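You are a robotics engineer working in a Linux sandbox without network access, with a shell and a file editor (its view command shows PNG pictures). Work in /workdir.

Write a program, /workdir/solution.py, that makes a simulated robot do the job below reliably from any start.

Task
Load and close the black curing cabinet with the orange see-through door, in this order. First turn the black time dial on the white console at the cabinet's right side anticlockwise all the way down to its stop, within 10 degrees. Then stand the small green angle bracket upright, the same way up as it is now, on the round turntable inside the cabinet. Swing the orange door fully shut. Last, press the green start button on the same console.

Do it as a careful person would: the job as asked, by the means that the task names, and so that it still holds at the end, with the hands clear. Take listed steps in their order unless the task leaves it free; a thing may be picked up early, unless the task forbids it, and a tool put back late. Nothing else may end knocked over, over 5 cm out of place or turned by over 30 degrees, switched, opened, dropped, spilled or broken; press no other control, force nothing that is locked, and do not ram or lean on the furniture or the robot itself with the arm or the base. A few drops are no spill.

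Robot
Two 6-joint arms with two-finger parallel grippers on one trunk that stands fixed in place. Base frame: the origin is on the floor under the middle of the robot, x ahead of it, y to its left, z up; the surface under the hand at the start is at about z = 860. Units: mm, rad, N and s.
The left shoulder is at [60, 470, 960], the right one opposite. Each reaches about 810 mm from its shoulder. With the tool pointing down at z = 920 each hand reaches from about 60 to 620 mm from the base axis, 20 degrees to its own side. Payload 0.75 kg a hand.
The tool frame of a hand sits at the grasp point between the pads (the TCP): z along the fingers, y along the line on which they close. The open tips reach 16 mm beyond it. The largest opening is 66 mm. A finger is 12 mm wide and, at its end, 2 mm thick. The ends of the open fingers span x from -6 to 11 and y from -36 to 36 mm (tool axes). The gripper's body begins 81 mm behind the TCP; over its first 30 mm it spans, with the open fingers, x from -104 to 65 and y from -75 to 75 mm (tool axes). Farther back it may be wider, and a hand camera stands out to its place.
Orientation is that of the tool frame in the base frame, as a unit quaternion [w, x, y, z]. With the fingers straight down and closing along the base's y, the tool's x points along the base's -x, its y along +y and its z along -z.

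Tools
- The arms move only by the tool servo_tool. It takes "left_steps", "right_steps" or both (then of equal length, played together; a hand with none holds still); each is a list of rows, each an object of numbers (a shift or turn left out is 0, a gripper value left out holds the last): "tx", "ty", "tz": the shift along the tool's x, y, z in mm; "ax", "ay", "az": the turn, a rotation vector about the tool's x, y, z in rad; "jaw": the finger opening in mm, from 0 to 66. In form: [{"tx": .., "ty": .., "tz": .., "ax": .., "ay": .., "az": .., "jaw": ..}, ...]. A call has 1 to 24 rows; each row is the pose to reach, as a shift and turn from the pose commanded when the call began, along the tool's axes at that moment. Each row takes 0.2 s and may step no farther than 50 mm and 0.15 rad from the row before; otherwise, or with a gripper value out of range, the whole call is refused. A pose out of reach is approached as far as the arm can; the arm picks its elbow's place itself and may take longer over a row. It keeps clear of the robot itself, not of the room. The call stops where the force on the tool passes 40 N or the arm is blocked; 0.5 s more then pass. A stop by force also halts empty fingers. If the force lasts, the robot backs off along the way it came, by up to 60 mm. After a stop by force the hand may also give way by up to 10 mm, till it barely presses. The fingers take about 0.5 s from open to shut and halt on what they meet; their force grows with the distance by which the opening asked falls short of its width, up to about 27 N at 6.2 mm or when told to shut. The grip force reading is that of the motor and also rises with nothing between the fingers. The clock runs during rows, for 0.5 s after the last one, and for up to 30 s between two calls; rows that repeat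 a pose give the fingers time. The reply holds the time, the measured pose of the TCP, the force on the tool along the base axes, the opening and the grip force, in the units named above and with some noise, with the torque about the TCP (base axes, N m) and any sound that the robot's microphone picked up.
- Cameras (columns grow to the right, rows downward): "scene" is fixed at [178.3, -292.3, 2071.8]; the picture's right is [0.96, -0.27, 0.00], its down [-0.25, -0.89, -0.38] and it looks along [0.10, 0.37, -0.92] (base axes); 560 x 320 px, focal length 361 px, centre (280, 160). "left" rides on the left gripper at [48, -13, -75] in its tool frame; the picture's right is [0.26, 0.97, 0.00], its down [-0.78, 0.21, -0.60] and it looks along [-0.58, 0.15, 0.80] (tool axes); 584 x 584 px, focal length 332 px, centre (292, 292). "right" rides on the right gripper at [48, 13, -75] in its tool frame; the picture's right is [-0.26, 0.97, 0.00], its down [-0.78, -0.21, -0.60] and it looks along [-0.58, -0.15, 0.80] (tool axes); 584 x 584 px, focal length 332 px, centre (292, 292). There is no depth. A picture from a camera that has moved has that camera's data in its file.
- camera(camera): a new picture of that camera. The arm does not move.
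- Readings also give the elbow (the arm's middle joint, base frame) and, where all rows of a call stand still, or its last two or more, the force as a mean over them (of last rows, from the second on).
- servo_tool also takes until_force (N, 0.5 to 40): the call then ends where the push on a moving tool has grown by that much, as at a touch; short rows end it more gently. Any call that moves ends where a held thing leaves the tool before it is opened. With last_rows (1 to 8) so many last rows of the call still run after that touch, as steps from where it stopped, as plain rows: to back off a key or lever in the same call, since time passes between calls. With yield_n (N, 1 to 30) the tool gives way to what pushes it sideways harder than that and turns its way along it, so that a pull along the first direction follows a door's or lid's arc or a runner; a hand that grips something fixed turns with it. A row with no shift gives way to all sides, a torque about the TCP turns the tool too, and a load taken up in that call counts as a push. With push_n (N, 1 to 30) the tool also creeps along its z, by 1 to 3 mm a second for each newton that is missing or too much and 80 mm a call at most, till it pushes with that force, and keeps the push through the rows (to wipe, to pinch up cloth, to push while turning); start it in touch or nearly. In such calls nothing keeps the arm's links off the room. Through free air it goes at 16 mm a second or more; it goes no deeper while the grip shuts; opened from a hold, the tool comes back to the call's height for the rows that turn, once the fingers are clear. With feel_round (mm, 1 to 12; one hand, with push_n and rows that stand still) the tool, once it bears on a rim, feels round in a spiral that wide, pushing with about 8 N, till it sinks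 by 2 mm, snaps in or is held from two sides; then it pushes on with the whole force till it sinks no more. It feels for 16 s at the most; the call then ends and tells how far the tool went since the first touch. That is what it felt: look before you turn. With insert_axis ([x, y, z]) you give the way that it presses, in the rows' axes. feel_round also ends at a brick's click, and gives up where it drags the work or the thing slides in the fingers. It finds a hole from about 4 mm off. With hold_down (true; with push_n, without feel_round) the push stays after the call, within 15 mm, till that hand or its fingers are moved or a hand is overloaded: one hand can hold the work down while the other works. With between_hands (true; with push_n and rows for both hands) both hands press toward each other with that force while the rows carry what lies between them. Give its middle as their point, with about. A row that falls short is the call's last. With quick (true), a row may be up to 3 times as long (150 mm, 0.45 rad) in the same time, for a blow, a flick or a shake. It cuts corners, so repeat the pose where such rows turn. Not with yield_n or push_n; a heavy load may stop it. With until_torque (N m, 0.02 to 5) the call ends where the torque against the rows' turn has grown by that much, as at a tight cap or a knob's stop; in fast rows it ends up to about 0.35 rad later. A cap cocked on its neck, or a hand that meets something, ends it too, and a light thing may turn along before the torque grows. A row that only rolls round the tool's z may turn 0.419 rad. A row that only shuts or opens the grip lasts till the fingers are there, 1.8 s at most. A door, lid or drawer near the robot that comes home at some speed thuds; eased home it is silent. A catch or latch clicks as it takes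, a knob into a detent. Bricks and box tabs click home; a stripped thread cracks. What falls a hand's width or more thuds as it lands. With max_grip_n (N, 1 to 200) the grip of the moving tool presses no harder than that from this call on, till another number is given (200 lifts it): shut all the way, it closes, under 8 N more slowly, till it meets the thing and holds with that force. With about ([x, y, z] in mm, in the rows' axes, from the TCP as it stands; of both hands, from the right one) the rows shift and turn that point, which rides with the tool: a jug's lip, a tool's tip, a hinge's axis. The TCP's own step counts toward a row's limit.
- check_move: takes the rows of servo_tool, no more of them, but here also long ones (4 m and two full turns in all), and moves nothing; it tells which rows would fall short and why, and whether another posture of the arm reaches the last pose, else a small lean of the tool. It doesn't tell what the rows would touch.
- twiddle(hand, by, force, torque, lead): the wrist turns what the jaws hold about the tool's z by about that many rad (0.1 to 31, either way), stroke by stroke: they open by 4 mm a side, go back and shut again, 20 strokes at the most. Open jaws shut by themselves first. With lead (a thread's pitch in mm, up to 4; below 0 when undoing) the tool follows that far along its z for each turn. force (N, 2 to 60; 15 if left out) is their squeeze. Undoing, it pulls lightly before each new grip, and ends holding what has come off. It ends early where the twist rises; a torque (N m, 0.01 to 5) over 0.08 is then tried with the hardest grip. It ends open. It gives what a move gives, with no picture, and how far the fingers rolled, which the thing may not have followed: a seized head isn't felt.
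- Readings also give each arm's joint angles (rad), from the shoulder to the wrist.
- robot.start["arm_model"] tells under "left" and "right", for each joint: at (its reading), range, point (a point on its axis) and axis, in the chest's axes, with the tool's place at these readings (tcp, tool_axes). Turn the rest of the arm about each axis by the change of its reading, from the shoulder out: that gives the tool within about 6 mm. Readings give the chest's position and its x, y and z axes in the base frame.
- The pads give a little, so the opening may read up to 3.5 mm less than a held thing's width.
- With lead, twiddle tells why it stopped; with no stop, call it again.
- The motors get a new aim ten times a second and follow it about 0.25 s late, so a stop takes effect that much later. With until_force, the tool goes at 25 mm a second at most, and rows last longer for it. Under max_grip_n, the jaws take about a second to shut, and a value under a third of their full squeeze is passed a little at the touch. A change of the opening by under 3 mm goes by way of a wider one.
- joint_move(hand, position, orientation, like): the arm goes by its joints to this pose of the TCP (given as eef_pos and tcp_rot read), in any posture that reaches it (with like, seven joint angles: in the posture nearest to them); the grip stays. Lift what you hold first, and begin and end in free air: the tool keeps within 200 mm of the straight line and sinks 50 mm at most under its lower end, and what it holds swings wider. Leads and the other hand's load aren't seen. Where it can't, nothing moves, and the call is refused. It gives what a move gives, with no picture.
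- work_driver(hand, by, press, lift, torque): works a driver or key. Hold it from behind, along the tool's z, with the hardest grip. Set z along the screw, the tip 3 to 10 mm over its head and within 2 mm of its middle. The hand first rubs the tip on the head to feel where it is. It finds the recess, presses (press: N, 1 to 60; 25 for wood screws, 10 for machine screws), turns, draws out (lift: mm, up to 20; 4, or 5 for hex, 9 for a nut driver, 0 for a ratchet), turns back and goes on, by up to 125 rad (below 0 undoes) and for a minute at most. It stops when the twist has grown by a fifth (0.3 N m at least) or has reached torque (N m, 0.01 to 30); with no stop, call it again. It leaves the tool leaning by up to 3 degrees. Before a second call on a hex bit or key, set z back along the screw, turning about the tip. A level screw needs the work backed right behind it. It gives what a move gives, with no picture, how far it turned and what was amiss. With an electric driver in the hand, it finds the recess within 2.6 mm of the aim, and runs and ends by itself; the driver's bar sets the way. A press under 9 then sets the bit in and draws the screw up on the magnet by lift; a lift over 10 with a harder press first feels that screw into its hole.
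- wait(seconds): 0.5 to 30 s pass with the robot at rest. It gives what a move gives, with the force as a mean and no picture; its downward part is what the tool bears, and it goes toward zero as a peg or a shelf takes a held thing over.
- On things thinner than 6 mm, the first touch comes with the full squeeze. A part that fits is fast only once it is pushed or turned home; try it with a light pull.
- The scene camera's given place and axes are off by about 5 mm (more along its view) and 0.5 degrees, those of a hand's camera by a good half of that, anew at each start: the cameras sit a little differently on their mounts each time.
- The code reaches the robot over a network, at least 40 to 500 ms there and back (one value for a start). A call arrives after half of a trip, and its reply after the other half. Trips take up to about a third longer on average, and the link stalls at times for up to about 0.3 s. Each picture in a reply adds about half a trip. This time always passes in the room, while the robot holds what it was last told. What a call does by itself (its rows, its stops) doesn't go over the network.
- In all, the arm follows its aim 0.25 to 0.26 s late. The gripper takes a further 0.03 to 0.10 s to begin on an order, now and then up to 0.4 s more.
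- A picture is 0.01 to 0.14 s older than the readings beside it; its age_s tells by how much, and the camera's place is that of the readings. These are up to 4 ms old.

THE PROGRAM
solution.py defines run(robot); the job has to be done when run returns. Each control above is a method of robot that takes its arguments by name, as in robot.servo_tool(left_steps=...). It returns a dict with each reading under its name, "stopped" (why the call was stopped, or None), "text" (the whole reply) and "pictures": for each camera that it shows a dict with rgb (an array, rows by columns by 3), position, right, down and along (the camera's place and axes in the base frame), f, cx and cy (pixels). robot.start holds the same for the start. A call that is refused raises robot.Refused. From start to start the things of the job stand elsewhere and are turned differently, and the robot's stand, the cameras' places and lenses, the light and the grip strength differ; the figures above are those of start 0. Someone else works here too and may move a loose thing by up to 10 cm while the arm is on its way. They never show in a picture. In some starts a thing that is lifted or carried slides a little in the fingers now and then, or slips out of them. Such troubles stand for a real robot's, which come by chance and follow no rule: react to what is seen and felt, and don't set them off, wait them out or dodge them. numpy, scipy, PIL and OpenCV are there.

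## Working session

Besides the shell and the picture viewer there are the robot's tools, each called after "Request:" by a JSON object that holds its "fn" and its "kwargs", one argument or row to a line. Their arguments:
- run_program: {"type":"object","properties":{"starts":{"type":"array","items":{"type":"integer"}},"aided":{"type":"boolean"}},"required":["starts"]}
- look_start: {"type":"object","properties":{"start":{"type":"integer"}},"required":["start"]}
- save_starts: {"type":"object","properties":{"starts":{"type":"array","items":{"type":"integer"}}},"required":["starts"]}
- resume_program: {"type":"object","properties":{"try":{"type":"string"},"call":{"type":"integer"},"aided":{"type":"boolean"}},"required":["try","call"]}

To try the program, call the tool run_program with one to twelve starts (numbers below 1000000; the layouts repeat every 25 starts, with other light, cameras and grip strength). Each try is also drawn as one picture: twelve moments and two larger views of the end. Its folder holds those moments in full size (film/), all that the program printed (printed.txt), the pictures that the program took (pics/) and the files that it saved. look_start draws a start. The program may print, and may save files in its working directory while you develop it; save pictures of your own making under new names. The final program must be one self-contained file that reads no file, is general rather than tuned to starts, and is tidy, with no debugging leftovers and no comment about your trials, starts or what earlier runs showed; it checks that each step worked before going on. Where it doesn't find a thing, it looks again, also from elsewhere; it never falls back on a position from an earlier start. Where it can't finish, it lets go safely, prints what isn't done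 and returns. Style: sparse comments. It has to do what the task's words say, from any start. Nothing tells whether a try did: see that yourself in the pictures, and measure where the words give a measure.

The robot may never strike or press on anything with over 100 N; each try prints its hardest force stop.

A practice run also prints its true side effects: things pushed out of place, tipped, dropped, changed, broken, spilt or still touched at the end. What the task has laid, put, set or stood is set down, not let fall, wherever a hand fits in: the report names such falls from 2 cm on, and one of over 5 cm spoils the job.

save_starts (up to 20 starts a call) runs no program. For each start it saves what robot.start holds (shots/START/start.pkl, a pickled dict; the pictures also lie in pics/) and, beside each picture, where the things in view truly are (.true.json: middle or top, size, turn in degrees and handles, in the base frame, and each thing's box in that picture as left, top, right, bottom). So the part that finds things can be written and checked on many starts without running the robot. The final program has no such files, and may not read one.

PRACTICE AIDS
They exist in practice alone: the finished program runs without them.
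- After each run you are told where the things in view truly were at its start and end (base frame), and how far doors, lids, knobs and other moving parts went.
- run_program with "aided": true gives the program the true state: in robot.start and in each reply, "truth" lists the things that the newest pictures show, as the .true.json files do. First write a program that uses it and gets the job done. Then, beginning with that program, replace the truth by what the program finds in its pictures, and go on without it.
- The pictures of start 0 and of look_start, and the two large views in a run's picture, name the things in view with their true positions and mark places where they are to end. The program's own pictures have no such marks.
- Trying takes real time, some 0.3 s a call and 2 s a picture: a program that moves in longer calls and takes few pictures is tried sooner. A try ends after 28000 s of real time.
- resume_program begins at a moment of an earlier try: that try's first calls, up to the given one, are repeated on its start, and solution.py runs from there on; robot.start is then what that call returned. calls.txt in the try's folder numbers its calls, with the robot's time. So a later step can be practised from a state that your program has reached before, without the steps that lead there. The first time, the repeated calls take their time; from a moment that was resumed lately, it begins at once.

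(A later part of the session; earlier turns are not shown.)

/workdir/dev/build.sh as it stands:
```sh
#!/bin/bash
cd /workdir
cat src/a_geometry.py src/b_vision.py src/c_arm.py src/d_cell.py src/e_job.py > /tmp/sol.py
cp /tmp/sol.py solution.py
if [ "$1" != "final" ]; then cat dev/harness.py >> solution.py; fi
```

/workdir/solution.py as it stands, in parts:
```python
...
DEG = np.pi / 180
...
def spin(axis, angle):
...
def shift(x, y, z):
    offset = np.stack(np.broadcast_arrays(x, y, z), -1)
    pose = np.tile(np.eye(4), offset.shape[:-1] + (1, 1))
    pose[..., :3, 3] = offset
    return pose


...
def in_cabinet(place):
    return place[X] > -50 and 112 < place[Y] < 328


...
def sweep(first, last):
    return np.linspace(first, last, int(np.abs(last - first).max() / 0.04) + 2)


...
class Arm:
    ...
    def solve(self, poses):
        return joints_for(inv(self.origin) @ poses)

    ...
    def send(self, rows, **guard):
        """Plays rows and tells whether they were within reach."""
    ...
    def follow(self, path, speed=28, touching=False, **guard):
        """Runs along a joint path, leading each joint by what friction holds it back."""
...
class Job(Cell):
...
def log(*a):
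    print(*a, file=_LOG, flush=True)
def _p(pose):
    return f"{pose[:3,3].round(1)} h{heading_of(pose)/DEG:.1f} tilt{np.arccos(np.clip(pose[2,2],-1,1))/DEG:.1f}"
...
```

Request:
{"fn": "run_program", "kwargs": {
  "starts": [111,112,113,114,115,116,117,118,119,120,122,123]
}}

```text
start 111: the program ran to its end; ended at 148 s after 94 calls; force stops 1, the hardest at 40 N; side effects: none; picture: runs/015_start111/film.png
truly, at the start (base frame, mm): curing cabinet time dial middle [534.0, -260.0, 925.0], turned to 100.0 degrees (shut 0.0, open 100.0); resin bracket middle [383.0, -336.0, 878.0], turned -20.0 degrees; curing cabinet turntable plate top [630.0, -40.0, 882.0], turned -90.0 degrees; curing cabinet door middle [386.0, 96.0, 991.0], turned to 100.0 degrees (shut 0.0, open 105.0); curing cabinet start button middle [538.0, -327.0, 921.0], slid to -0.0 (shut 0.0, open 3.0); curing cabinet power switch middle [536.0, -193.0, 931.0], turned to 44.0 degrees (shut 0.0, open 44.0); curing cabinet turntable middle [630.0, -40.0, 878.0], turned to 0.0 degrees (shut 0.0, open 360.0); resin bracket middle [395.0, 396.0, 878.0], turned -88.0 degrees
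truly, at the end (base frame, mm): curing cabinet time dial middle [534.0, -260.0, 925.0], turned to -0.0 degrees (shut 0.0, open 100.0); curing cabinet turntable plate top [630.0, -40.0, 882.0], turned 63.0 degrees; curing cabinet door middle [509.0, -44.0, 991.0], turned to -0.0 degrees (shut 0.0, open 105.0); curing cabinet start button middle [538.0, -327.0, 921.0], slid to -0.0 (shut 0.0, open 3.0); resin bracket middle [395.0, 396.0, 878.0], turned -88.0 degrees; filament dryer power switch middle [534.0, 367.0, 920.0], turned to -0.0 degrees (shut 0.0, open 44.0)
truly, parts that move: curing cabinet time dial turns from 0 (shut) to 100 (open) degrees: 100 at the start, -0 to 100 on the way, -0 at the end; curing cabinet door turns from 0 (shut) to 105 (open) degrees: 100 at the start, -0 to 100 on the way, -0 at the end; curing cabinet start button slides from 0 (shut) to 3 (open) mm: -0 at the start, -0 to 3 on the way, -0 at the end; curing cabinet power switch turns from 0 (shut) to 44 (open) degrees: 44 at the start, 44 to 44 on the way, 44 at the end; curing cabinet turntable turns from 0 (shut) to 360 (open) degrees: 0 at the start, -0.1 to 152.8 on the way, 152.8 at the end; filament dryer power switch turns from 0 (shut) to 44 (open) degrees: -0 at the start, -0 to -0 on the way, -0 at the end; vacuum chamber lid turns from 0 (shut) to 92 (open) degrees: -0 at the start, -0 to -0 on the way, -0 at the end; print bench motor mount drawer slides from 0 (shut) to 328 (open) mm: 0 at the start, 0 to 0 on the way, 0 at the end
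Trying again: the right arm stopped in row 2 (right hand): the force on the tool passed its limit at 40 N (the readings are from after the stop); the commanded pose is now the measured one.

start 112: the program ran to its end; ended at 166 s after 93 calls; force stops 1, the hardest at 40 N; side effects: none; picture: runs/015_start112/film.png
truly, at the start (base frame, mm): curing cabinet time dial middle [584.0, -310.0, 925.0], turned to 100.0 degrees (shut 0.0, open 100.0); resin bracket middle [494.0, -313.0, 878.0], turned 17.0 degrees; curing cabinet door middle [436.0, 46.0, 991.0], turned to 100.0 degrees (shut 0.0, open 105.0); curing cabinet start button middle [588.0, -377.0, 921.0], slid to -0.0 (shut 0.0, open 3.0); filament spool middle [455.0, 570.0, 885.0], turned -90.0 degrees; resin bracket middle [445.0, 350.0, 878.0], turned -88.0 degrees; filament dryer lid middle [677.0, 465.0, 951.0], turned to -0.0 degrees (shut 0.0, open 92.0); curing cabinet power switch middle [586.0, -243.0, 931.0], turned to 44.0 degrees (shut 0.0, open 44.0); resin bracket middle [445.0, 170.0, 878.0], turned -95.0 degrees; filament dryer start button middle [594.0, 183.0, 917.0], slid to -0.0 (shut 0.0, open 3.0)
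truly, at the end (base frame, mm): curing cabinet time dial middle [584.0, -310.0, 925.0], turned to -0.0 degrees (shut 0.0, open 100.0); curing cabinet door middle [559.0, -94.0, 991.0], turned to -0.0 degrees (shut 0.0, open 105.0); curing cabinet start button middle [588.0, -377.0, 921.0], slid to -0.0 (shut 0.0, open 3.0); filament spool middle [455.0, 570.0, 885.0], turned -90.0 degrees; resin bracket middle [445.0, 350.0, 878.0], turned -88.0 degrees
truly, parts that move: curing cabinet time dial turns from 0 (shut) to 100 (open) degrees: 100 at the start, -0 to 100 on the way, -0 at the end; curing cabinet door turns from 0 (shut) to 105 (open) degrees: 100 at the start, -0 to 100 on the way, -0 at the end; curing cabinet start button slides from 0 (shut) to 3 (open) mm: -0 at the start, -0 to 3 on the way, -0 at the end; filament dryer lid turns from 0 (shut) to 92 (open) degrees: -0 at the start, -0 to -0 on the way, -0 at the end; curing cabinet power switch turns from 0 (shut) to 44 (open) degrees: 44 at the start, 44 to 44 on the way, 44 at the end; filament dryer start button slides from 0 (shut) to 3 (open) mm: -0 at the start, -0 to -0 on the way, -0 at the end; vacuum chamber lid turns from 0 (shut) to 92 (open) degrees: -0 at the start, -0 to -0 on the way, -0 at the end; curing cabinet turntable turns from 0 (shut) to 360 (open) degrees: 0 at the start, -0.5 to 152.5 on the way, 152.5 at the end
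Trying again: the left arm stopped in row 3 (left hand): the force on the tool passed its limit at 40 N (the readings are from after the stop); the commanded pose is now the measured one.

start 113: the program ran to its end; ended at 142 s after 91 calls; force stops 0; side effects: none; picture: runs/015_start113/film.png
truly, at the start (base frame, mm): curing cabinet time dial middle [484.0, -210.0, 925.0], turned to 100.0 degrees (shut 0.0, open 100.0); resin bracket middle [397.0, -375.0, 878.0], turned -13.0 degrees; curing cabinet turntable plate top [580.0, 10.0, 882.0], turned -90.0 degrees; curing cabinet door middle [336.0, 146.0, 991.0], turned to 100.0 degrees (shut 0.0, open 105.0); curing cabinet start button middle [488.0, -277.0, 921.0], slid to -0.0 (shut 0.0, open 3.0); resin bracket middle [345.0, 175.0, 878.0], turned -95.0 degrees; curing cabinet turntable middle [580.0, 10.0, 878.0], turned to 0.0 degrees (shut 0.0, open 360.0); vacuum chamber lid middle [571.0, -570.0, 977.0], turned to -0.0 degrees (shut 0.0, open 92.0)
truly, at the end (base frame, mm): curing cabinet time dial middle [484.0, -210.0, 925.0], turned to -0.0 degrees (shut 0.0, open 100.0); curing cabinet turntable plate top [580.0, 10.0, 882.0], turned 63.0 degrees; curing cabinet door middle [459.0, 6.0, 991.0], turned to -0.0 degrees (shut 0.0, open 105.0); curing cabinet start button middle [488.0, -277.0, 921.0], slid to -0.0 (shut 0.0, open 3.0); vacuum chamber lid middle [571.0, -570.0, 977.0], turned to -0.0 degrees (shut 0.0, open 92.0); filament dryer lid middle [577.0, 565.0, 951.0], turned to -0.0 degrees (shut 0.0, open 92.0)
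truly, parts that move: curing cabinet time dial turns from 0 (shut) to 100 (open) degrees: 100 at the start, -0 to 100 on the way, -0 at the end; curing cabinet door turns from 0 (shut) to 105 (open) degrees: 100 at the start, -0 to 100 on the way, -0 at the end; curing cabinet start button slides from 0 (shut) to 3 (open) mm: -0 at the start, -0 to 3 on the way, -0 at the end; curing cabinet turntable turns from 0 (shut) to 360 (open) degrees: 0 at the start, -0.4 to 150.6 on the way, 150.6 at the end; vacuum chamber lid turns from 0 (shut) to 92 (open) degrees: -0 at the start, -0 to -0 on the way, -0 at the end; filament dryer lid turns from 0 (shut) to 92 (open) degrees: -0 at the start, -0 to -0 on the way, -0 at the end; curing cabinet power switch turns from 0 (shut) to 44 (open) degrees: 44 at the start, 44 to 44 on the way, 44 at the end; filament dryer start button slides from 0 (shut) to 3 (open) mm: -0 at the start, -0 to -0 on the way, -0 at the end

start 114: the program ran to its end; ended at 189 s after 107 calls; force stops 0; side effects: none; picture: runs/015_start114/film.png
truly, at the start (base frame, mm): curing cabinet time dial middle [584.0, -310.0, 925.0], turned to 100.0 degrees (shut 0.0, open 100.0); resin bracket middle [424.0, -155.0, 878.0], turned 138.0 degrees; curing cabinet turntable plate top [680.0, -90.0, 882.0], turned -90.0 degrees; curing cabinet door middle [436.0, 46.0, 991.0], turned to 100.0 degrees (shut 0.0, open 105.0); curing cabinet start button middle [588.0, -377.0, 921.0], slid to -0.0 (shut 0.0, open 3.0); filament spool middle [455.0, 570.0, 885.0], turned -90.0 degrees; resin bracket middle [445.0, 375.0, 878.0], turned -88.0 degrees; filament dryer power switch middle [584.0, 317.0, 920.0], turned to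 -0.0 degrees (shut 0.0, open 44.0); curing cabinet power switch middle [586.0, -243.0, 931.0], turned to 44.0 degrees (shut 0.0, open 44.0); filament dryer lid middle [677.0, 465.0, 951.0], turned to -0.0 degrees (shut 0.0, open 92.0); filament dryer heat dial middle [591.0, 250.0, 921.0], turned to -0.0 degrees (shut 0.0, open 100.0); resin bracket middle [445.0, 195.0, 878.0], turned -95.0 degrees; filament dryer start button middle [594.0, 183.0, 917.0], slid to -0.0 (shut 0.0, open 3.0); filament printer power switch middle [547.0, 843.0, 926.0], turned to -0.0 degrees (shut 0.0, open 44.0)
truly, at the end (base frame, mm): curing cabinet time dial middle [584.0, -310.0, 925.0], turned to -0.0 degrees (shut 0.0, open 100.0); curing cabinet door middle [559.0, -94.0, 991.0], turned to -0.0 degrees (shut 0.0, open 105.0); curing cabinet start button middle [588.0, -377.0, 921.0], slid to -0.0 (shut 0.0, open 3.0); filament spool middle [455.0, 570.0, 885.0], turned -90.0 degrees; resin bracket middle [445.0, 375.0, 878.0], turned -88.0 degrees
truly, parts that move: curing cabinet time dial turns from 0 (shut) to 100 (open) degrees: 100 at the start, -0 to 100 on the way, -0 at the end; curing cabinet door turns from 0 (shut) to 105 (open) degrees: 100 at the start, -0 to 100 on the way, -0 at the end; curing cabinet start button slides from 0 (shut) to 3 (open) mm: -0 at the start, -0 to 3 on the way, -0 at the end; filament dryer power switch turns from 0 (shut) to 44 (open) degrees: -0 at the start, -0 to -0 on the way, -0 at the end; curing cabinet power switch turns from 0 (shut) to 44 (open) degrees: 44 at the start, 44 to 44 on the way, 44 at the end; filament dryer lid turns from 0 (shut) to 92 (open) degrees: -0 at the start, -0 to -0 on the way, -0 at the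 end; filament dryer heat dial turns from 0 (shut) to 100 (open) degrees: -0 at the start, -0 to -0 on the way, -0 at the end; filament dryer start button slides from 0 (shut) to 3 (open) mm: -0 at the start, -0 to -0 on the way, -0 at the end

start 115: the program ran to its end; ended at 176 s after 113 calls; force stops 0; side effects: none; picture: runs/015_start115/film.png
truly, at the start (base frame, mm): curing cabinet time dial middle [584.0, -310.0, 925.0], turned to 100.0 degrees (shut 0.0, open 100.0); resin bracket middle [420.0, -235.0, 878.0], turned -54.0 degrees; curing cabinet door middle [436.0, 46.0, 991.0], turned to 100.0 degrees (shut 0.0, open 105.0); curing cabinet start button middle [588.0, -377.0, 921.0], slid to -0.0 (shut 0.0, open 3.0); filament spool middle [455.0, 570.0, 885.0], turned -90.0 degrees; resin bracket middle [445.0, 258.0, 878.0], turned -88.0 degrees; filament dryer power switch middle [584.0, 317.0, 920.0], turned to -0.0 degrees (shut 0.0, open 44.0); silicone mould middle [450.0, -880.0, 879.0], turned -90.0 degrees; filament dryer lid middle [677.0, 465.0, 951.0], turned to -0.0 degrees (shut 0.0, open 92.0); filament dryer heat dial middle [591.0, 250.0, 921.0], turned to -0.0 degrees (shut 0.0, open 100.0)
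truly, at the end (base frame, mm): curing cabinet time dial middle [584.0, -310.0, 925.0], turned to 0.2 degrees (shut 0.0, open 100.0); curing cabinet door middle [559.0, -94.0, 991.0], turned to -0.0 degrees (shut 0.0, open 105.0); curing cabinet start button middle [588.0, -377.0, 921.0], slid to -0.0 (shut 0.0, open 3.0); filament spool middle [455.0, 570.0, 885.0], turned -90.0 degrees; resin bracket middle [445.0, 258.0, 878.0], turned -88.0 degrees
truly, parts that move: curing cabinet time dial turns from 0 (shut) to 100 (open) degrees: 100 at the start, -0 to 100 on the way, 0.2 at the end; curing cabinet door turns from 0 (shut) to 105 (open) degrees: 100 at the start, -0 to 100 on the way, -0 at the end; curing cabinet start button slides from 0 (shut) to 3 (open) mm: -0 at the start, -0 to 3 on the way, -0 at the end; filament dryer power switch turns from 0 (shut) to 44 (open) degrees: -0 at the start, -0 to -0 on the way, -0 at the end; filament dryer lid turns from 0 (shut) to 92 (open) degrees: -0 at the start, -0 to -0 on the way, -0 at the end; filament dryer heat dial turns from 0 (shut) to 100 (open) degrees: -0 at the start, -0 to -0 on the way, -0 at the end; vacuum chamber lid turns from 0 (shut) to 92 (open) degrees: -0 at the start, -0 to -0 on the way, -0 at the end; vacuum chamber vent dial turns from 0 (shut) to 90 (open) degrees: 90 at the start, 90 to 90 on the way, 90 at the end

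start 116: the program ran to its end; ended at 182 s after 107 calls; force stops 0; side effects: none; picture: runs/015_start116/film.png
truly, at the start (base frame, mm): curing cabinet time dial middle [584.0, -310.0, 925.0], turned to 100.0 degrees (shut 0.0, open 100.0); resin bracket middle [447.0, -255.0, 878.0], turned 135.0 degrees; curing cabinet door middle [436.0, 46.0, 991.0], turned to 100.0 degrees (shut 0.0, open 105.0); curing cabinet start button middle [588.0, -377.0, 921.0], slid to -0.0 (shut 0.0, open 3.0); filament spool middle [455.0, 570.0, 885.0], turned -90.0 degrees; curing cabinet power switch middle [586.0, -243.0, 931.0], turned to 44.0 degrees (shut 0.0, open 44.0); resin bracket middle [517.0, 300.0, 878.0], turned -88.0 degrees; filament dryer lid middle [677.0, 465.0, 951.0], turned to -0.0 degrees (shut 0.0, open 92.0); filament dryer heat dial middle [591.0, 250.0, 921.0], turned to -0.0 degrees (shut 0.0, open 100.0)
truly, at the end (base frame, mm): curing cabinet time dial middle [584.0, -310.0, 925.0], turned to -0.0 degrees (shut 0.0, open 100.0); curing cabinet door middle [559.0, -94.0, 991.0], turned to -0.0 degrees (shut 0.0, open 105.0); curing cabinet start button middle [588.0, -377.0, 921.0], slid to -0.0 (shut 0.0, open 3.0); filament spool middle [455.0, 570.0, 885.0], turned -90.0 degrees
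truly, parts that move: curing cabinet time dial turns from 0 (shut) to 100 (open) degrees: 100 at the start, -0 to 100 on the way, -0 at the end; curing cabinet door turns from 0 (shut) to 105 (open) degrees: 100 at the start, -0 to 100 on the way, -0 at the end; curing cabinet start button slides from 0 (shut) to 3 (open) mm: -0 at the start, -0 to 3 on the way, -0 at the end; curing cabinet power switch turns from 0 (shut) to 44 (open) degrees: 44 at the start, 44 to 44 on the way, 44 at the end; filament dryer lid turns from 0 (shut) to 92 (open) degrees: -0 at the start, -0 to -0 on the way, -0 at the end; filament dryer heat dial turns from 0 (shut) to 100 (open) degrees: -0 at the start, -0 to -0 on the way, -0 at the end; curing cabinet turntable turns from 0 (shut) to 360 (open) degrees: 0 at the start, -0.9 to 152.1 on the way, 152.1 at the end; vacuum chamber lid turns from 0 (shut) to 92 (open) degrees: -0 at the start, -0 to -0 on the way, -0 at the end

start 117: the program ran to its end; ended at 163 s after 88 calls; force stops 0; side effects: none; picture: runs/015_start117/film.png
truly, at the start (base frame, mm): curing cabinet time dial middle [534.0, -260.0, 925.0], turned to 100.0 degrees (shut 0.0, open 100.0); resin bracket middle [410.0, -341.0, 878.0], turned 21.0 degrees; curing cabinet door middle [386.0, 96.0, 991.0], turned to 100.0 degrees (shut 0.0, open 105.0); curing cabinet start button middle [538.0, -327.0, 921.0], slid to -0.0 (shut 0.0, open 3.0); resin bracket middle [362.0, 350.0, 878.0], turned -88.0 degrees; filament spool middle [405.0, 620.0, 885.0], turned -90.0 degrees; filament dryer power switch middle [535.0, 367.0, 920.0], turned to -0.0 degrees (shut 0.0, open 44.0); filament dryer heat dial middle [541.0, 300.0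, 921.0], turned to -0.0 degrees (shut 0.0, open 100.0); filament dryer lid middle [627.0, 515.0, 951.0], turned to -0.0 degrees (shut 0.0, open 92.0); filament dryer start button middle [544.0, 233.0, 917.0], slid to -0.0 (shut 0.0, open 3.0); resin bracket middle [362.0, 170.0, 878.0], turned -95.0 degrees
truly, at the end (base frame, mm): curing cabinet time dial middle [534.0, -260.0, 925.0], turned to -0.0 degrees (shut 0.0, open 100.0); curing cabinet door middle [509.0, -44.0, 991.0], turned to -0.0 degrees (shut 0.0, open 105.0); resin bracket middle [362.0, 350.0, 878.0], turned -88.0 degrees; filament spool middle [405.0, 620.0, 885.0], turned -90.0 degrees; filament dryer power switch middle [535.0, 367.0, 920.0], turned to -0.0 degrees (shut 0.0, open 44.0); filament dryer heat dial middle [541.0, 300.0, 921.0], turned to -0.0 degrees (shut 0.0, open 100.0)
truly, parts that move: curing cabinet time dial turns from 0 (shut) to 100 (open) degrees: 100 at the start, -0 to 100 on the way, -0 at the end; curing cabinet door turns from 0 (shut) to 105 (open) degrees: 100 at the start, -0 to 100 on the way, -0 at the end; curing cabinet start button slides from 0 (shut) to 3 (open) mm: -0 at the start, -0 to 3 on the way, -0 at the end; filament dryer power switch turns from 0 (shut) to 44 (open) degrees: -0 at the start, -0 to -0 on the way, -0 at the end; filament dryer heat dial turns from 0 (shut) to 100 (open) degrees: -0 at the start, -0 to -0 on the way, -0 at the end; filament dryer lid turns from 0 (shut) to 92 (open) degrees: -0 at the start, -0 to -0 on the way, -0 at the end; filament dryer start button slides from 0 (shut) to 3 (open) mm: -0 at the start, -0 to -0 on the way, -0 at the end; curing cabinet turntable turns from 0 (shut) to 360 (open)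 degrees: 0 at the start, -3.3 to 149.7 on the way, 149.7 at the end

start 118: the program ran to its end; ended at 182 s after 113 calls; force stops 1, the hardest at 40 N; side effects: none; picture: runs/015_start118/film.png
truly, at the start (base frame, mm): curing cabinet time dial middle [484.0, -210.0, 925.0], turned to 100.0 degrees (shut 0.0, open 100.0); resin bracket middle [393.0, -207.0, 878.0], turned 176.0 degrees; curing cabinet turntable plate top [580.0, 10.0, 882.0], turned -90.0 degrees; curing cabinet door middle [336.0, 146.0, 991.0], turned to 100.0 degrees (shut 0.0, open 105.0); curing cabinet start button middle [488.0, -277.0, 921.0], slid to -0.0 (shut 0.0, open 3.0); curing cabinet power switch middle [486.0, -143.0, 931.0], turned to 44.0 degrees (shut 0.0, open 44.0); curing cabinet turntable middle [580.0, 10.0, 878.0], turned to 0.0 degrees (shut 0.0, open 360.0)
truly, at the end (base frame, mm): curing cabinet time dial middle [484.0, -210.0, 925.0], turned to -0.0 degrees (shut 0.0, open 100.0); curing cabinet turntable plate top [580.0, 10.0, 882.0], turned 63.0 degrees; curing cabinet door middle [459.0, 6.0, 991.0], turned to -0.0 degrees (shut 0.0, open 105.0); curing cabinet start button middle [488.0, -277.0, 921.0], slid to -0.0 (shut 0.0, open 3.0); resin bracket middle [416.0, 400.0, 878.0], turned -88.0 degrees; filament dryer heat dial middle [491.0, 350.0, 921.0], turned to -0.0 degrees (shut 0.0, open 100.0); filament spool middle [355.0, 670.0, 885.0], turned -90.0 degrees; vacuum chamber lid middle [571.0, -570.0, 977.0], turned to -0.0 degrees (shut 0.0, open 92.0); filament dryer lid middle [577.0, 565.0, 951.0], turned to -0.0 degrees (shut 0.0, open 92.0); vacuum chamber vent dial middle [505.0, -683.0, 931.0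], turned to 90.0 degrees (shut 0.0, open 90.0)
truly, parts that move: curing cabinet time dial turns from 0 (shut) to 100 (open) degrees: 100 at the start, -0 to 100 on the way, -0 at the end; curing cabinet door turns from 0 (shut) to 105 (open) degrees: 100 at the start, -0 to 100 on the way, -0 at the end; curing cabinet start button slides from 0 (shut) to 3 (open) mm: -0 at the start, -0 to 3 on the way, -0 at the end; curing cabinet power switch turns from 0 (shut) to 44 (open) degrees: 44 at the start, 44 to 44 on the way, 44 at the end; curing cabinet turntable turns from 0 (shut) to 360 (open) degrees: 0 at the start, 0 to 153 on the way, 153 at the end; filament dryer lid turns from 0 (shut) to 92 (open) degrees: -0 at the start, -0 to -0 on the way, -0 at the end; vacuum chamber lid turns from 0 (shut) to 92 (open) degrees: -0 at the start, -0 to -0 on the way, -0 at the end; print bench motor mount drawer slides from 0 (shut) to 328 (open) mm: 0 at the start, 0 to 0 on the way, 0 at the end
Trying again: the right arm stopped in row 9 (right hand): the force on the tool passed its limit at 40 N (the readings are from after the stop); the commanded pose is now the measured one.

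start 119: the program ran to its end; ended at 141 s after 91 calls; force stops 0; side effects: none; picture: runs/015_start119/film.png
truly, at the start (base frame, mm): curing cabinet time dial middle [484.0, -310.0, 925.0], turned to 100.0 degrees (shut 0.0, open 100.0); resin bracket middle [405.0, -205.0, 878.0], turned -73.0 degrees; curing cabinet door middle [336.0, 46.0, 991.0], turned to 100.0 degrees (shut 0.0, open 105.0); curing cabinet start button middle [488.0, -377.0, 921.0], slid to -0.0 (shut 0.0, open 3.0); filament spool middle [355.0, 570.0, 885.0], turned -90.0 degrees; resin bracket middle [345.0, 401.0, 878.0], turned -88.0 degrees; filament dryer lid middle [577.0, 465.0, 951.0], turned to -0.0 degrees (shut 0.0, open 92.0); resin bracket middle [345.0, 221.0, 878.0], turned -95.0 degrees; vacuum chamber lid middle [571.0, -670.0, 977.0], turned to -0.0 degrees (shut 0.0, open 92.0)
truly, at the end (base frame, mm): curing cabinet time dial middle [484.0, -310.0, 925.0], turned to -0.0 degrees (shut 0.0, open 100.0); curing cabinet door middle [459.0, -94.0, 991.0], turned to -0.0 degrees (shut 0.0, open 105.0); curing cabinet start button middle [488.0, -377.0, 921.0], slid to -0.0 (shut 0.0, open 3.0); filament spool middle [355.0, 570.0, 885.0], turned -90.0 degrees; resin bracket middle [345.0, 401.0, 878.0], turned -88.0 degrees; filament dryer lid middle [577.0, 465.0, 951.0], turned to -0.0 degrees (shut 0.0, open 92.0); resin bracket middle [345.0, 221.0, 878.0], turned -95.0 degrees; vacuum chamber lid middle [571.0, -670.0, 977.0], turned to -0.0 degrees (shut 0.0, open 92.0)
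truly, parts that move: curing cabinet time dial turns from 0 (shut) to 100 (open) degrees: 100 at the start, -0 to 100 on the way, -0 at the end; curing cabinet door turns from 0 (shut) to 105 (open) degrees: 100 at the start, -0 to 100 on the way, -0 at the end; curing cabinet start button slides from 0 (shut) to 3 (open) mm: -0 at the start, -0 to 3 on the way, -0 at the end; filament dryer lid turns from 0 (shut) to 92 (open) degrees: -0 at the start, -0 to -0 on the way, -0 at the end; vacuum chamber lid turns from 0 (shut) to 92 (open) degrees: -0 at the start, -0 to -0 on the way, -0 at the end; curing cabinet turntable turns from 0 (shut) to 360 (open) degrees: 0 at the start, -0.9 to 152.2 on the way, 152.2 at the end; curing cabinet power switch turns from 0 (shut) to 44 (open) degrees: 44 at the start, 44 to 44 on the way, 44 at the end; print bench motor mount drawer slides from 0 (shut) to 328 (open) mm: 0 at the start, 0 to 0 on the way, 0 at the end

start 120: the program ran to its end; ended at 166 s after 94 calls; force stops 0; side effects: none; picture: runs/015_start120/film.png
truly, at the start (base frame, mm): curing cabinet time dial middle [534.0, -260.0, 925.0], turned to 100.0 degrees (shut 0.0, open 100.0); resin bracket middle [390.0, -294.0, 878.0], turned 98.0 degrees; curing cabinet door middle [386.0, 96.0, 991.0], turned to 100.0 degrees (shut 0.0, open 105.0); curing cabinet start button middle [538.0, -327.0, 921.0], slid to -0.0 (shut 0.0, open 3.0); resin bracket middle [395.0, 404.0, 878.0], turned -88.0 degrees; filament spool middle [405.0, 620.0, 885.0], turned -90.0 degrees; curing cabinet power switch middle [536.0, -193.0, 931.0], turned to 44.0 degrees (shut 0.0, open 44.0); filament dryer power switch middle [535.0,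 367.0, 920.0], turned to -0.0 degrees (shut 0.0, open 44.0); filament dryer heat dial middle [541.0, 300.0, 921.0], turned to -0.0 degrees (shut 0.0, open 100.0); resin bracket middle [395.0, 224.0, 878.0], turned -95.0 degrees; filament dryer lid middle [627.0, 515.0, 951.0], turned to -0.0 degrees (shut 0.0, open 92.0); filament dryer start button middle [544.0, 233.0, 917.0], slid to -0.0 (shut 0.0, open 3.0); filament printer stop button middle [507.0, 767.0, 927.0], slid to -0.0 (shut 0.0, open 3.0)
truly, at the end (base frame, mm): curing cabinet time dial middle [534.0, -260.0, 925.0], turned to -0.0 degrees (shut 0.0, open 100.0); curing cabinet door middle [509.0, -44.0, 991.0], turned to -0.0 degrees (shut 0.0, open 105.0); curing cabinet start button middle [538.0, -327.0, 921.0], slid to -0.0 (shut 0.0, open 3.0); resin bracket middle [395.0, 404.0, 878.0], turned -88.0 degrees; filament spool middle [405.0, 620.0, 885.0], turned -90.0 degrees; filament dryer power switch middle [535.0, 367.0, 920.0], turned to -0.0 degrees (shut 0.0, open 44.0); resin bracket middle [395.0, 224.0, 878.0], turned -95.0 degrees; filament dryer heat dial middle [541.0, 300.0, 921.0], turned to -0.0 degrees (shut 0.0, open 100.0)
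truly, parts that move: curing cabinet time dial turns from 0 (shut) to 100 (open) degrees: 100 at the start, -0 to 100 on the way, -0 at the end; curing cabinet door turns from 0 (shut) to 105 (open) degrees: 100 at the start, -0 to 100 on the way, -0 at the end; curing cabinet start button slides from 0 (shut) to 3 (open) mm: -0 at the start, -0 to 3 on the way, -0 at the end; curing cabinet power switch turns from 0 (shut) to 44 (open) degrees: 44 at the start, 44 to 44 on the way, 44 at the end; filament dryer power switch turns from 0 (shut) to 44 (open) degrees: -0 at the start, -0 to -0 on the way, -0 at the end; filament dryer heat dial turns from 0 (shut) to 100 (open) degrees: -0 at the start, -0 to -0 on the way, -0 at the end; filament dryer lid turns from 0 (shut) to 92 (open) degrees: -0 at the start, -0 to -0 on the way, -0 at the end; filament dryer start button slides from 0 (shut) to 3 (open) mm: -0 at the start, -0 to -0 on the way, -0 at the end

start 122: the program ran to its end; ended at 165 s after 114 calls; force stops 0; side effects: none; picture: runs/015_start122/film.png
truly, at the start (base frame, mm): curing cabinet time dial middle [484.0, -210.0, 925.0], turned to 100.0 degrees (shut 0.0, open 100.0); resin bracket middle [380.0, -206.0, 878.0], turned -58.0 degrees; curing cabinet turntable plate top [580.0, 10.0, 882.0], turned -90.0 degrees; curing cabinet door middle [336.0, 146.0, 991.0], turned to 100.0 degrees (shut 0.0, open 105.0); curing cabinet start button middle [488.0, -277.0, 921.0], slid to -0.0 (shut 0.0, open 3.0); curing cabinet power switch middle [486.0, -143.0, 931.0], turned to 44.0 degrees (shut 0.0, open 44.0); resin bracket middle [345.0, 321.0, 878.0], turned -95.0 degrees; curing cabinet turntable middle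 [580.0, 10.0, 878.0], turned to 0.0 degrees (shut 0.0, open 360.0); filament dryer power switch middle [484.0, 417.0, 920.0], turned to -0.0 degrees (shut 0.0, open 44.0)
truly, at the end (base frame, mm): curing cabinet time dial middle [484.0, -210.0, 925.0], turned to -0.0 degrees (shut 0.0, open 100.0); curing cabinet turntable plate top [580.0, 10.0, 882.0], turned 61.0 degrees; curing cabinet door middle [459.0, 6.0, 991.0], turned to -0.0 degrees (shut 0.0, open 105.0); curing cabinet start button middle [488.0, -277.0, 921.0], slid to -0.0 (shut 0.0, open 3.0); resin bracket middle [345.0, 501.0, 878.0], turned -88.0 degrees; filament dryer power switch middle [484.0, 417.0, 920.0], turned to -0.0 degrees (shut 0.0, open 44.0); resin bracket middle [345.0, 321.0, 878.0], turned -95.0 degrees; filament dryer heat dial middle [491.0, 350.0, 921.0], turned to -0.0 degrees (shut 0.0, open 100.0); filament spool middle [355.0, 670.0, 885.0], turned -90.0 degrees; vacuum chamber lid middle [571.0, -570.0, 977.0], turned to -0.0 degrees (shut 0.0, open 92.0); filament dryer start button middle [494.0, 283.0, 917.0], slid to -0.0 (shut 0.0, open 3.0); filament dryer lid middle [577.0, 565.0, 951.0], turned to -0.0 degrees (shut 0.0, open 92.0); vacuum chamber vent dial middle [505.0, -683.0, 931.0], turned to 90.0 degrees (shut 0.0, open 90.0)
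truly, parts that move: curing cabinet time dial turns from 0 (shut) to 100 (open) degrees: 100 at the start, -0 to 100 on the way, -0 at the end; curing cabinet door turns from 0 (shut) to 105 (open) degrees: 100 at the start, -0 to 100 on the way, -0 at the end; curing cabinet start button slides from 0 (shut) to 3 (open) mm: -0 at the start, -0 to 3 on the way, -0 at the end; curing cabinet power switch turns from 0 (shut) to 44 (open) degrees: 44 at the start, 44 to 44 on the way, 44 at the end; curing cabinet turntable turns from 0 (shut) to 360 (open) degrees: 0 at the start, -1.8 to 151.3 on the way, 151.3 at the end; filament dryer power switch turns from 0 (shut) to 44 (open) degrees: -0 at the start, -0 to -0 on the way, -0 at the end; filament dryer lid turns from 0 (shut) to 92 (open) degrees: -0 at the start, -0 to -0 on the way, -0 at the end; vacuum chamber lid turns from 0 (shut) to 92 (open) degrees: -0 at the start, -0 to -0 on the way, -0 at the end

start 123: the program ran to its end; ended at 175 s after 108 calls; force stops 0; side effects: none; picture: runs/015_start123/film.png
truly, at the start (base frame, mm): curing cabinet time dial middle [534.0, -260.0, 925.0], turned to 100.0 degrees (shut 0.0, open 100.0); resin bracket middle [430.0, -382.0, 878.0], turned 143.0 degrees; curing cabinet door middle [386.0, 96.0, 991.0], turned to 100.0 degrees (shut 0.0, open 105.0); curing cabinet start button middle [538.0, -327.0, 921.0], slid to -0.0 (shut 0.0, open 3.0); filament spool middle [405.0, 620.0, 885.0], turned -90.0 degrees; filament dryer power switch middle [535.0, 367.0, 920.0], turned to -0.0 degrees (shut 0.0, open 44.0); curing cabinet power switch middle [536.0, -193.0, 931.0], turned to 44.0 degrees (shut 0.0, open 44.0);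 resin bracket middle [483.0, 350.0, 878.0], turned -88.0 degrees; filament dryer heat dial middle [541.0, 300.0, 921.0], turned to -0.0 degrees (shut 0.0, open 100.0); filament dryer lid middle [627.0, 515.0, 951.0], turned to -0.0 degrees (shut 0.0, open 92.0)
truly, at the end (base frame, mm): curing cabinet time dial middle [534.0, -260.0, 925.0], turned to -0.0 degrees (shut 0.0, open 100.0); curing cabinet door middle [509.0, -44.0, 991.0], turned to -0.0 degrees (shut 0.0, open 105.0); filament spool middle [405.0, 620.0, 885.0], turned -90.0 degrees; filament dryer power switch middle [535.0, 367.0, 920.0], turned to -0.0 degrees (shut 0.0, open 44.0); resin bracket middle [483.0, 350.0, 878.0], turned -88.0 degrees
truly, parts that move: curing cabinet time dial turns from 0 (shut) to 100 (open) degrees: 100 at the start, -0 to 100 on the way, -0 at the end; curing cabinet door turns from 0 (shut) to 105 (open) degrees: 100 at the start, -0 to 100 on the way, -0 at the end; curing cabinet start button slides from 0 (shut) to 3 (open) mm: -0 at the start, -0 to 3 on the way, -0 at the end; filament dryer power switch turns from 0 (shut) to 44 (open) degrees: -0 at the start, -0 to -0 on the way, -0 at the end; curing cabinet power switch turns from 0 (shut) to 44 (open) degrees: 44 at the start, 44 to 44 on the way, 44 at the end; filament dryer heat dial turns from 0 (shut) to 100 (open) degrees: -0 at the start, -0 to -0 on the way, -0 at the end; filament dryer lid turns from 0 (shut) to 92 (open) degrees: -0 at the start, -0 to -0 on the way, -0 at the end; vacuum chamber lid turns from 0 (shut) to 92 (open) degrees: -0 at the start, -0 to -0 on the way, -0 at the end
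```

```bash
cd /workdir && python dev/sum.py 015 | cut -c1-330
```

```text
015_start111 {'r': '547.9 -261.9 861.3'} Fmax35 
   | dial50.3 w8.9 dial-49.2 | door100.0 (-159,-77 h71 m0.25) 
   Pr16.6 grasp[4] goal[ 70. 232. 22.] h-170.0 (-161,-76 h69 m0.34) (-161,-76 h70 m0.42) w49.2 H0.18/0.2 H0.07/0.6 
   !follow: Trouble the right arm stopped in row 2 (right hand): the force on the tool passed its limit at 40 N (the readings are fro (70,230 h-169 m0.33) | door98.5 dial-49.8 door15.5 door0.5 dial-50.3 c0.18 | | dial-49.2 c0.45 |
015_start112 {'r': '596.5 -309.1 856.4'} Fmax35 
   | dial49.8 w8.6 dial-49.9 | door100.0 (-99,-4 h107 m0.36) 
   Pr16.6 grasp[4] goal[ 58. 234. 22.] h-170.0 (-97,-4 h106 m0.27) (-98,-4 h105 m0.27) w49.2 H0.23/0.4 H0.04/0.3 (60,233 h-173 m0.38) | door100.0 dial-49.7 
   !follow: Trouble the left arm stopped in row 3 (left hand): the force on the tool passed its limit at 40 N (the readings are from  door28.5 door0.0 dial-49.6 c0.18 | | dial-49.1 c0.42 |
015_start113 {'r': '489.6 -213.1 858.3'} Fmax28 
   | dial49.8 w8.6 dial-49.9 | door101.0 (-97,-167 h78 m0.38) 
   Pr12.1 grasp[4] goal[ 88. 220. 22.] h-170.0 (-95,-166 h77 m0.33) (-96,-167 h76 m0.28) w49.1 H0.19/1.6 H0.09/0.4 (89,219 h-170 m0.51) | door99.5 dial-47.9 door18.5 door0.0 dial-49.5 c0.2 | | dial-49.3 c0.47 |
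015_start114 {'r': '590.3 -300.1 860.1'} Fmax38 
   | dial49.8 w9.0 dial-49.8 | door99.0 (-169,152 h-132 m0.35) 
   Pr16.6 grasp[6] goal[-140. 10. 0.] h-90.0 (-170,153 h-132 m0.21) (-170,153 h-132 m0.21) w49.2 H0.14/0.7 (-142,8 h-90 m0.19) 
   Pr16.6 grasp[0] goal[ 58. 234. 22.] h20.0 (-141,10 h-90 m0.42) (-141,9 h-90 m0.41) w48.8 H0.25/1.4 H0.14/2.3 (54,232 h21 m0.29) | door99.0 dial-49.5 door33.5 door0.5 dial-49.8 c0.17 | | dial-49.3 c0.45 |
015_start115 {'r': '590.2 -316.5 860.'} Fmax34 
   | dial50.3 w8.5 dial-48.9 | door101.0 (-171,76 h36 m0.32) 
   Pr16.6 grasp[2] goal[-140. 200. 0.] h0.0 (-172,76 h36 m0.25) (-171,76 h36 m0.20) w49.1 H0.12/0.4 (-141,200 h-0 m0.25) 
   Pr16.6 grasp[0] goal[ 70. 232. 22.] h20.0 (-140,200 h0 m0.20) (-141,200 h-0 m0.30) w49.2 H0.26/0.9 H0.08/0.7 (69,234 h20 m0.55) | door101.0 dial-48.2 door32.0 door0.0 dial-49.0 c0.21 | | dial-49.0 c0.46 |
015_start116 {'r': '591.5 -313.4 859.'} Fmax30 
   | dial50.2 w8.8 dial-49.2 | door99.5 (-146,54 h-135 m0.42) 
   Pr16.6 grasp[6] goal[-140. 200. 0.] h180.0 (-145,55 h-135 m0.21) (-145,55 h-135 m0.21) w49.2 H0.10/1.7 (-140,199 h179 m0.25) 
   Pr16.6 grasp[4] goal[ 70. 232. 22.] h-170.0 (-140,199 h180 m0.25) (-140,199 h180 m0.22) w49.3 H0.20/0.4 H0.06/0.5 (75,233 h-173 m0.48) | door100.0 dial-47.5 door31.0 door0.0 dial-49.3 c0.17 | | dial-49.2 c0.44 |
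015_start117 {'r': '546.4 -266.5 858.4'} Fmax30 
   | dial48.4 w8.6 dial-50.2 | door100.0 (-133,-82 h111 m0.29) 
   Pr16.6 grasp[4] goal[ 70. 232. 22.] h-170.0 (-131,-82 h110 m0.27) (-132,-82 h110 m0.27) w49.3 H0.19/0.6 H0.07/0.5 (72,234 h-173 m0.44) | door100.0 dial-49.5 door16.5 door0.0 dial-50.2 c0.17 | | dial-50.4 c0.41 |
015_start118 {'r': '486. -204.8 860.'} Fmax27 
   | dial50.6 w9.1 dial-49.4 | door98.5 (-99,0 h-94 m0.33) 
   Pr15.9 grasp[5] goal[-140. -60. 0.] h-90.0 (-98,1 h-94 m0.16) (-98,1 h-94 m0.17) w49.0 H0.35/1.2 (-138,-63 h-90 m0.16) 
   Pr16.6 grasp[0] goal[ 70. 232. 22.] h20.0 (-137,-62 h-91 m0.39) (-137,-63 h-91 m0.30) w49.3 H0.27/1.2 H0.15/0.8 (66,233 h21 m0.16) | door98.5 dial-47.9 door20.0 
   !follow: Trouble the right arm stopped in row 9 (right hand): the force on the tool passed its limit at 40 N (the readings are fro door0.0 dial-49.7 c0.21 | | dial-49.6 c0.46 |
015_start119 {'r': '483.9 -305. 859.4'} Fmax33 
   | dial50.8 w9.0 dial-49.4 | door99.5 (-87,103 h18 m0.30) 
   Pr10.9 grasp[0] goal[ 88. 220. 22.] h10.0 (-88,105 h17 m0.26) (-88,105 h17 m0.24) w49.2 H0.17/1.4 H0.24/2.0 (87,221 h10 m0.33) | door99.5 dial-50.4 door24.0 door0.0 dial-50.5 c0.22 | | dial-50.7 c0.5 |
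015_start120 {'r': '534.3 -253.1 856.9'} Fmax30 
   | dial50.0 w9.0 dial-49.1 | door98.5 (-153,-37 h-172 m0.38) 
   Pr10.3 grasp[4] goal[ 88. 220. 22.] h-170.0 (-151,-36 h-172 m0.20) (-151,-36 h-172 m0.17) w49.3 H0.12/0.7 H0.07/0.4 (87,223 h-169 m0.29) | door98.5 dial-49.0 door19.5 door0.0 dial-49.7 c0.15 | | dial-49.1 c0.4 |
015_start122 {'r': '493.4 -210.5 858.7'} Fmax36 
   | dial50.0 w8.9 dial-49.6 | door100.5 (-114,2 h32 m0.30) 
   Pr16.6 grasp[2] goal[-140. 200. 0.] h30.0 (-112,4 h31 m0.26) (-112,5 h32 m0.19) w49.3 H0.13/0.4 (-140,202 h30 m0.26) 
   Pr16.6 grasp[0] goal[ 70. 232. 22.] h20.0 (-140,202 h30 m0.32) (-140,202 h30 m0.37) w49.3 H0.29/1.7 H0.12/0.5 (66,232 h19 m0.57) | door100.5 dial-48.2 door17.5 door0.0 dial-49.5 c0.2 | | dial-49.3 c0.46 |
015_start123 {'r': '543.3 -256.5 859.'} Fmax36 
   | dial50.2 w8.9 dial-49.2 | door100.0 (-113,-123 h-127 m0.27) 
   Pr16.6 grasp[2] goal[-140. 10. 0.] h-90.0 (-112,-122 h-127 m0.31) (-112,-122 h-128 m0.56) w49.2 H0.23/4.6 (-141,12 h-90 m0.38) 
   Pr16.6 grasp[0] goal[ 70. 232. 22.] h20.0 (-142,11 h-90 m0.43) (-142,11 h-90 m0.34) w48.8 H0.22/1.7 H0.12/1.3 (69,232 h20 m0.19) | door100.0 dial-48.5 door19.5 door0.5 dial-49.8 c0.15 | | dial-49.0 c0.43 |
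```

```bash
cd /workdir && for s in 111 112 118; do echo == $s; grep -B7 -A6 "passed its limit" runs/015_start$s/log.txt | cut -c1-200; done
```

```text
== 111
grip [0.0s] #45 r 0 -> 49.2 F27.9
follow [0.0s] #46 r t70.6 tcp[-90. 228.  61.] e[ 1.5 -3.1  1.8] 0.5d F[-11 -16   0] w49.2 q[102  56 143 -92  77 142]  
view [0.0s] #47 right share0 dm[0.  2.6 0.2]
check_hold [0.0s] 0.18400393923327982 [-84.5 228.7  37.5] h-170.5 tilt0.2
follow [0.0s] #48 r t73.0 tcp[ 64. 230.  57.] e[-0.2 -0.3 -2.2] 0.6d F[-25 -25  -2] w49.2 q[ 79  99  63 -58  90  84]  
view [0.0s] #49 right share0 dm[0.  2.6 0.2]
check_hold [0.0s] 0.07334053569440585 [ 69.4 231.4  34.2] h-170.3 tilt0.6
  !follow: Trouble the right arm stopped in row 2 (right hand): the force on the tool passed its limit at 40 N (the readings are from after the stop); the commanded pose is now the measured one
resync [0.0s] right
follow [0.0s] #52 r t76.1 tcp[ 65. 229.  46.] e[ 0.  -0.6  1.4] 0.2d F[1 2 5] w49.2 q[ 79 100  66 -59  87  86] T 
resync [0.0s] right
follow [0.0s] #55 r t80.5 tcp[ 65. 230.  53.] e[0.  0.5 1. ] 0.3d F[-6 -6 -8] w66.0 q[ 79 100  64 -59  89  86]  
follow [0.0s] #56 r t81.9 tcp[ 21. 223.  56.] e[0.2 0.7 2.8] 0.4d F[21 23 -2] w66.0 q[ 84  80 101 -72  77 106]  
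grip [0.0s] #57 r 66.0 -> 66.0 F0.1
== 112
view [0.0s] #64 right share0 dm[-4.5 -0.5 -0.7]
learn [0.1s] True cab[ 596.7 -309.2  856.8] h0.0 tilt0.0 off[-0.1  0.1  0.2  0.5 -1.7 -1.6] res[-0.6  0.1 -0.3]
read_console [0.2s] -49.7 hidden0.10
follow [0.0s] #65 r t107.2 tcp[-347. -162.  363.] e[-0.1 -1.2  3.6] 0.2d F[ 2  1 -8] w65.9 q[ -1 -49 148   0 201   0]  
follow [0.0s] #66 l t112.4 tcp[-135.  409.  215.] e[ 0.3 -5.  -1.4] 0.4d F[-26  15  -9] w0.0 q[-46  74  64 -89 178 150]  
follow [0.0s] #67 l t117.6 tcp[-113.  238.  216.] e[-1.3 -0.1 -0.8] 0.4d F[-17  28 -10] w0.0 q[-100   78   56   38  101  -50] T 
resync [0.0s] left
  !follow: Trouble the left arm stopped in row 3 (left hand): the force on the tool passed its limit at 40 N (the readings are from after the stop); the commanded pose is now the measured one
resync [0.0s] left
follow [0.0s] #71 l t122.0 tcp[-122.  242.  221.] e[-2.  -0.3 -0.8] 0.7d F[-18  28 -12] w0.0 q[-100   75   58   36  104  -50]  
follow [0.0s] #72 l t123.6 tcp[-151.  262.  260.] e[-1.2  1.6  9. ] 1.0d F[ 17 -29  11] w0.0 q[-103   57   78   38  103  -54]  
grip [0.0s] #73 l 66.0 -> 66.0 F0.0
follow [0.0s] #74 l t130.5 tcp[-343.  779.  357.] e[ 4.3  0.8 -2. ] 0.4d F[ 9 -1 12] w66.0 q[  1 -49 150   0 199   1]  
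follow [0.0s] #75 r t134.9 tcp[-279.  252.  315.] e[ 2.9  1.3 -3.9] 1.0d F[ -9 -24 -17] w65.9 q[120  44  65 -50 185 105]  
== 118
follow [0.0s] #89 l t139.0 tcp[-147.  195.  247.] e[0.9 2.1 2. ] 0.7d F[  8 -19   4] w0.0 q[-127   32  122   74  113 -109]  
follow [0.0s] #90 l t144.3 tcp[-232.  676.  353.] e[ 3.4  0.5 -2.9] 0.9d F[ 7 -1 10] w0.0 q[  1 -49 150  -1 200   2]  
follow [0.0s] #91 r t148.6 tcp[-249.  155.  325.] e[-2.6 -0.3 -1.5] 0.2d F[ -3 -14 -11] w65.8 q[135  17 101 -41 162  84]  
view [0.0s] #92 right share0 dm[0.7 0.5 6.5]
measure_door [0.2s] 20.0
follow [0.0s] #93 r t151.3 tcp[-135.  185.  226.] e[ 0.7 -2.  -2.6] 0.9d F[0 2 5] w0.0 q[ 134   34  146 -126  121  168]  
  note #94 servo_tool ['heard: click']
  !follow: Trouble the right arm stopped in row 9 (right hand): the force on the tool passed its limit at 40 N (the readings are from after the stop); the commanded pose is now the measured one
resync [0.0s] right
follow [0.0s] #96 r t156.0 tcp[-54. 162. 238.] e[0.  0.8 2.2] 0.4d F[ 0  1 -8] w0.0 q[ 108   22  161 -133   72  157]  
follow [0.0s] #97 r t157.5 tcp[-91. 148. 258.] e[2.4 0.5 3.9] 0.4d F[ 7 14  1] w0.0 q[ 115   11  169 -132   79  157]  
grip [0.0s] #98 r 66.0 -> 65.9 F0.0
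follow [0.0s] #99 r t161.7 tcp[-303.  193.  276.] e[0.7 0.4 1.4] 0.3d F[  1 -17  -8] w65.9 q[161  27 115 -78 159 138]  
view [0.0s] #100 right share0 dm[0.7 0.5 6.5]
```

```bash
cd /workdir && cat > dev/inject.py <<'E'

# ---- fault injection ----
_MODES = MODES_HERE
_done = []
def _mode(job):
    key = tuple(round(v / 50) for v in job.cabinet[:2, 3])
    return _MODES[int(abs(job.robot.start["left_eef_pos"][0] * 10)) % len(_MODES)]
_pick, _carry = Job.pick, Job.carry
def pick(self, colour, plan):
    m = _mode(self)
    if m[0] == "move" and not _done:
        _done.append(1); log("  !INJECT", m)
        self.brackets[colour] = shift(m[1], m[2], 0) @ self.brackets[colour] @ spin(Z, m[3] * DEG)
    return _pick(self, colour, plan)
def carry(self, arm, colour, poses):
    m = _mode(self)
    if m[0] != "move" and not _done and in_cabinet(poses[-1, :3, 3]):
        _done.append(1); log("  !INJECT", m)
        k = int(len(poses) * m[1]) if m[0] == "frac" else np.flatnonzero(poses[:, X, 3] < m[1])[-1]
        path = arm.solve(poses[:k + 1] @ arm.held)
        arm.follow(np.vstack([sweep(arm.joints, path[0]), path]), speed=20)
        arm.send([{"jaw": 58.0}, {"jaw": 58.0}]); arm.send([{"jaw": 0.0}])
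        log("  !INJECT at", _p(poses[k]), "width", arm.width)
        poses = poses[k:]
    return _carry(self, arm, colour, poses)
Job.pick, Job.carry = pick, carry
E
cat > dev/inj.sh <<'E'
#!/bin/bash
cd /workdir; bash dev/build.sh; sed "s/MODES_HERE/$1/" dev/inject.py >> solution.py
E
bash dev/inj.sh '[("frac",0.15),("frac",0.4),("x",-60),("x",-25),("x",10),("move",-20,70,30),("move",10,-40,0)]'; tail -25 solution.py | head -4
```

```text
# ---- fault injection ----
_MODES = [("frac",0.15),("frac",0.4),("x",-60),("x",-25),("x",10),("move",-20,70,30),("move",10,-40,0)]
_done = []
def _mode(job):
```

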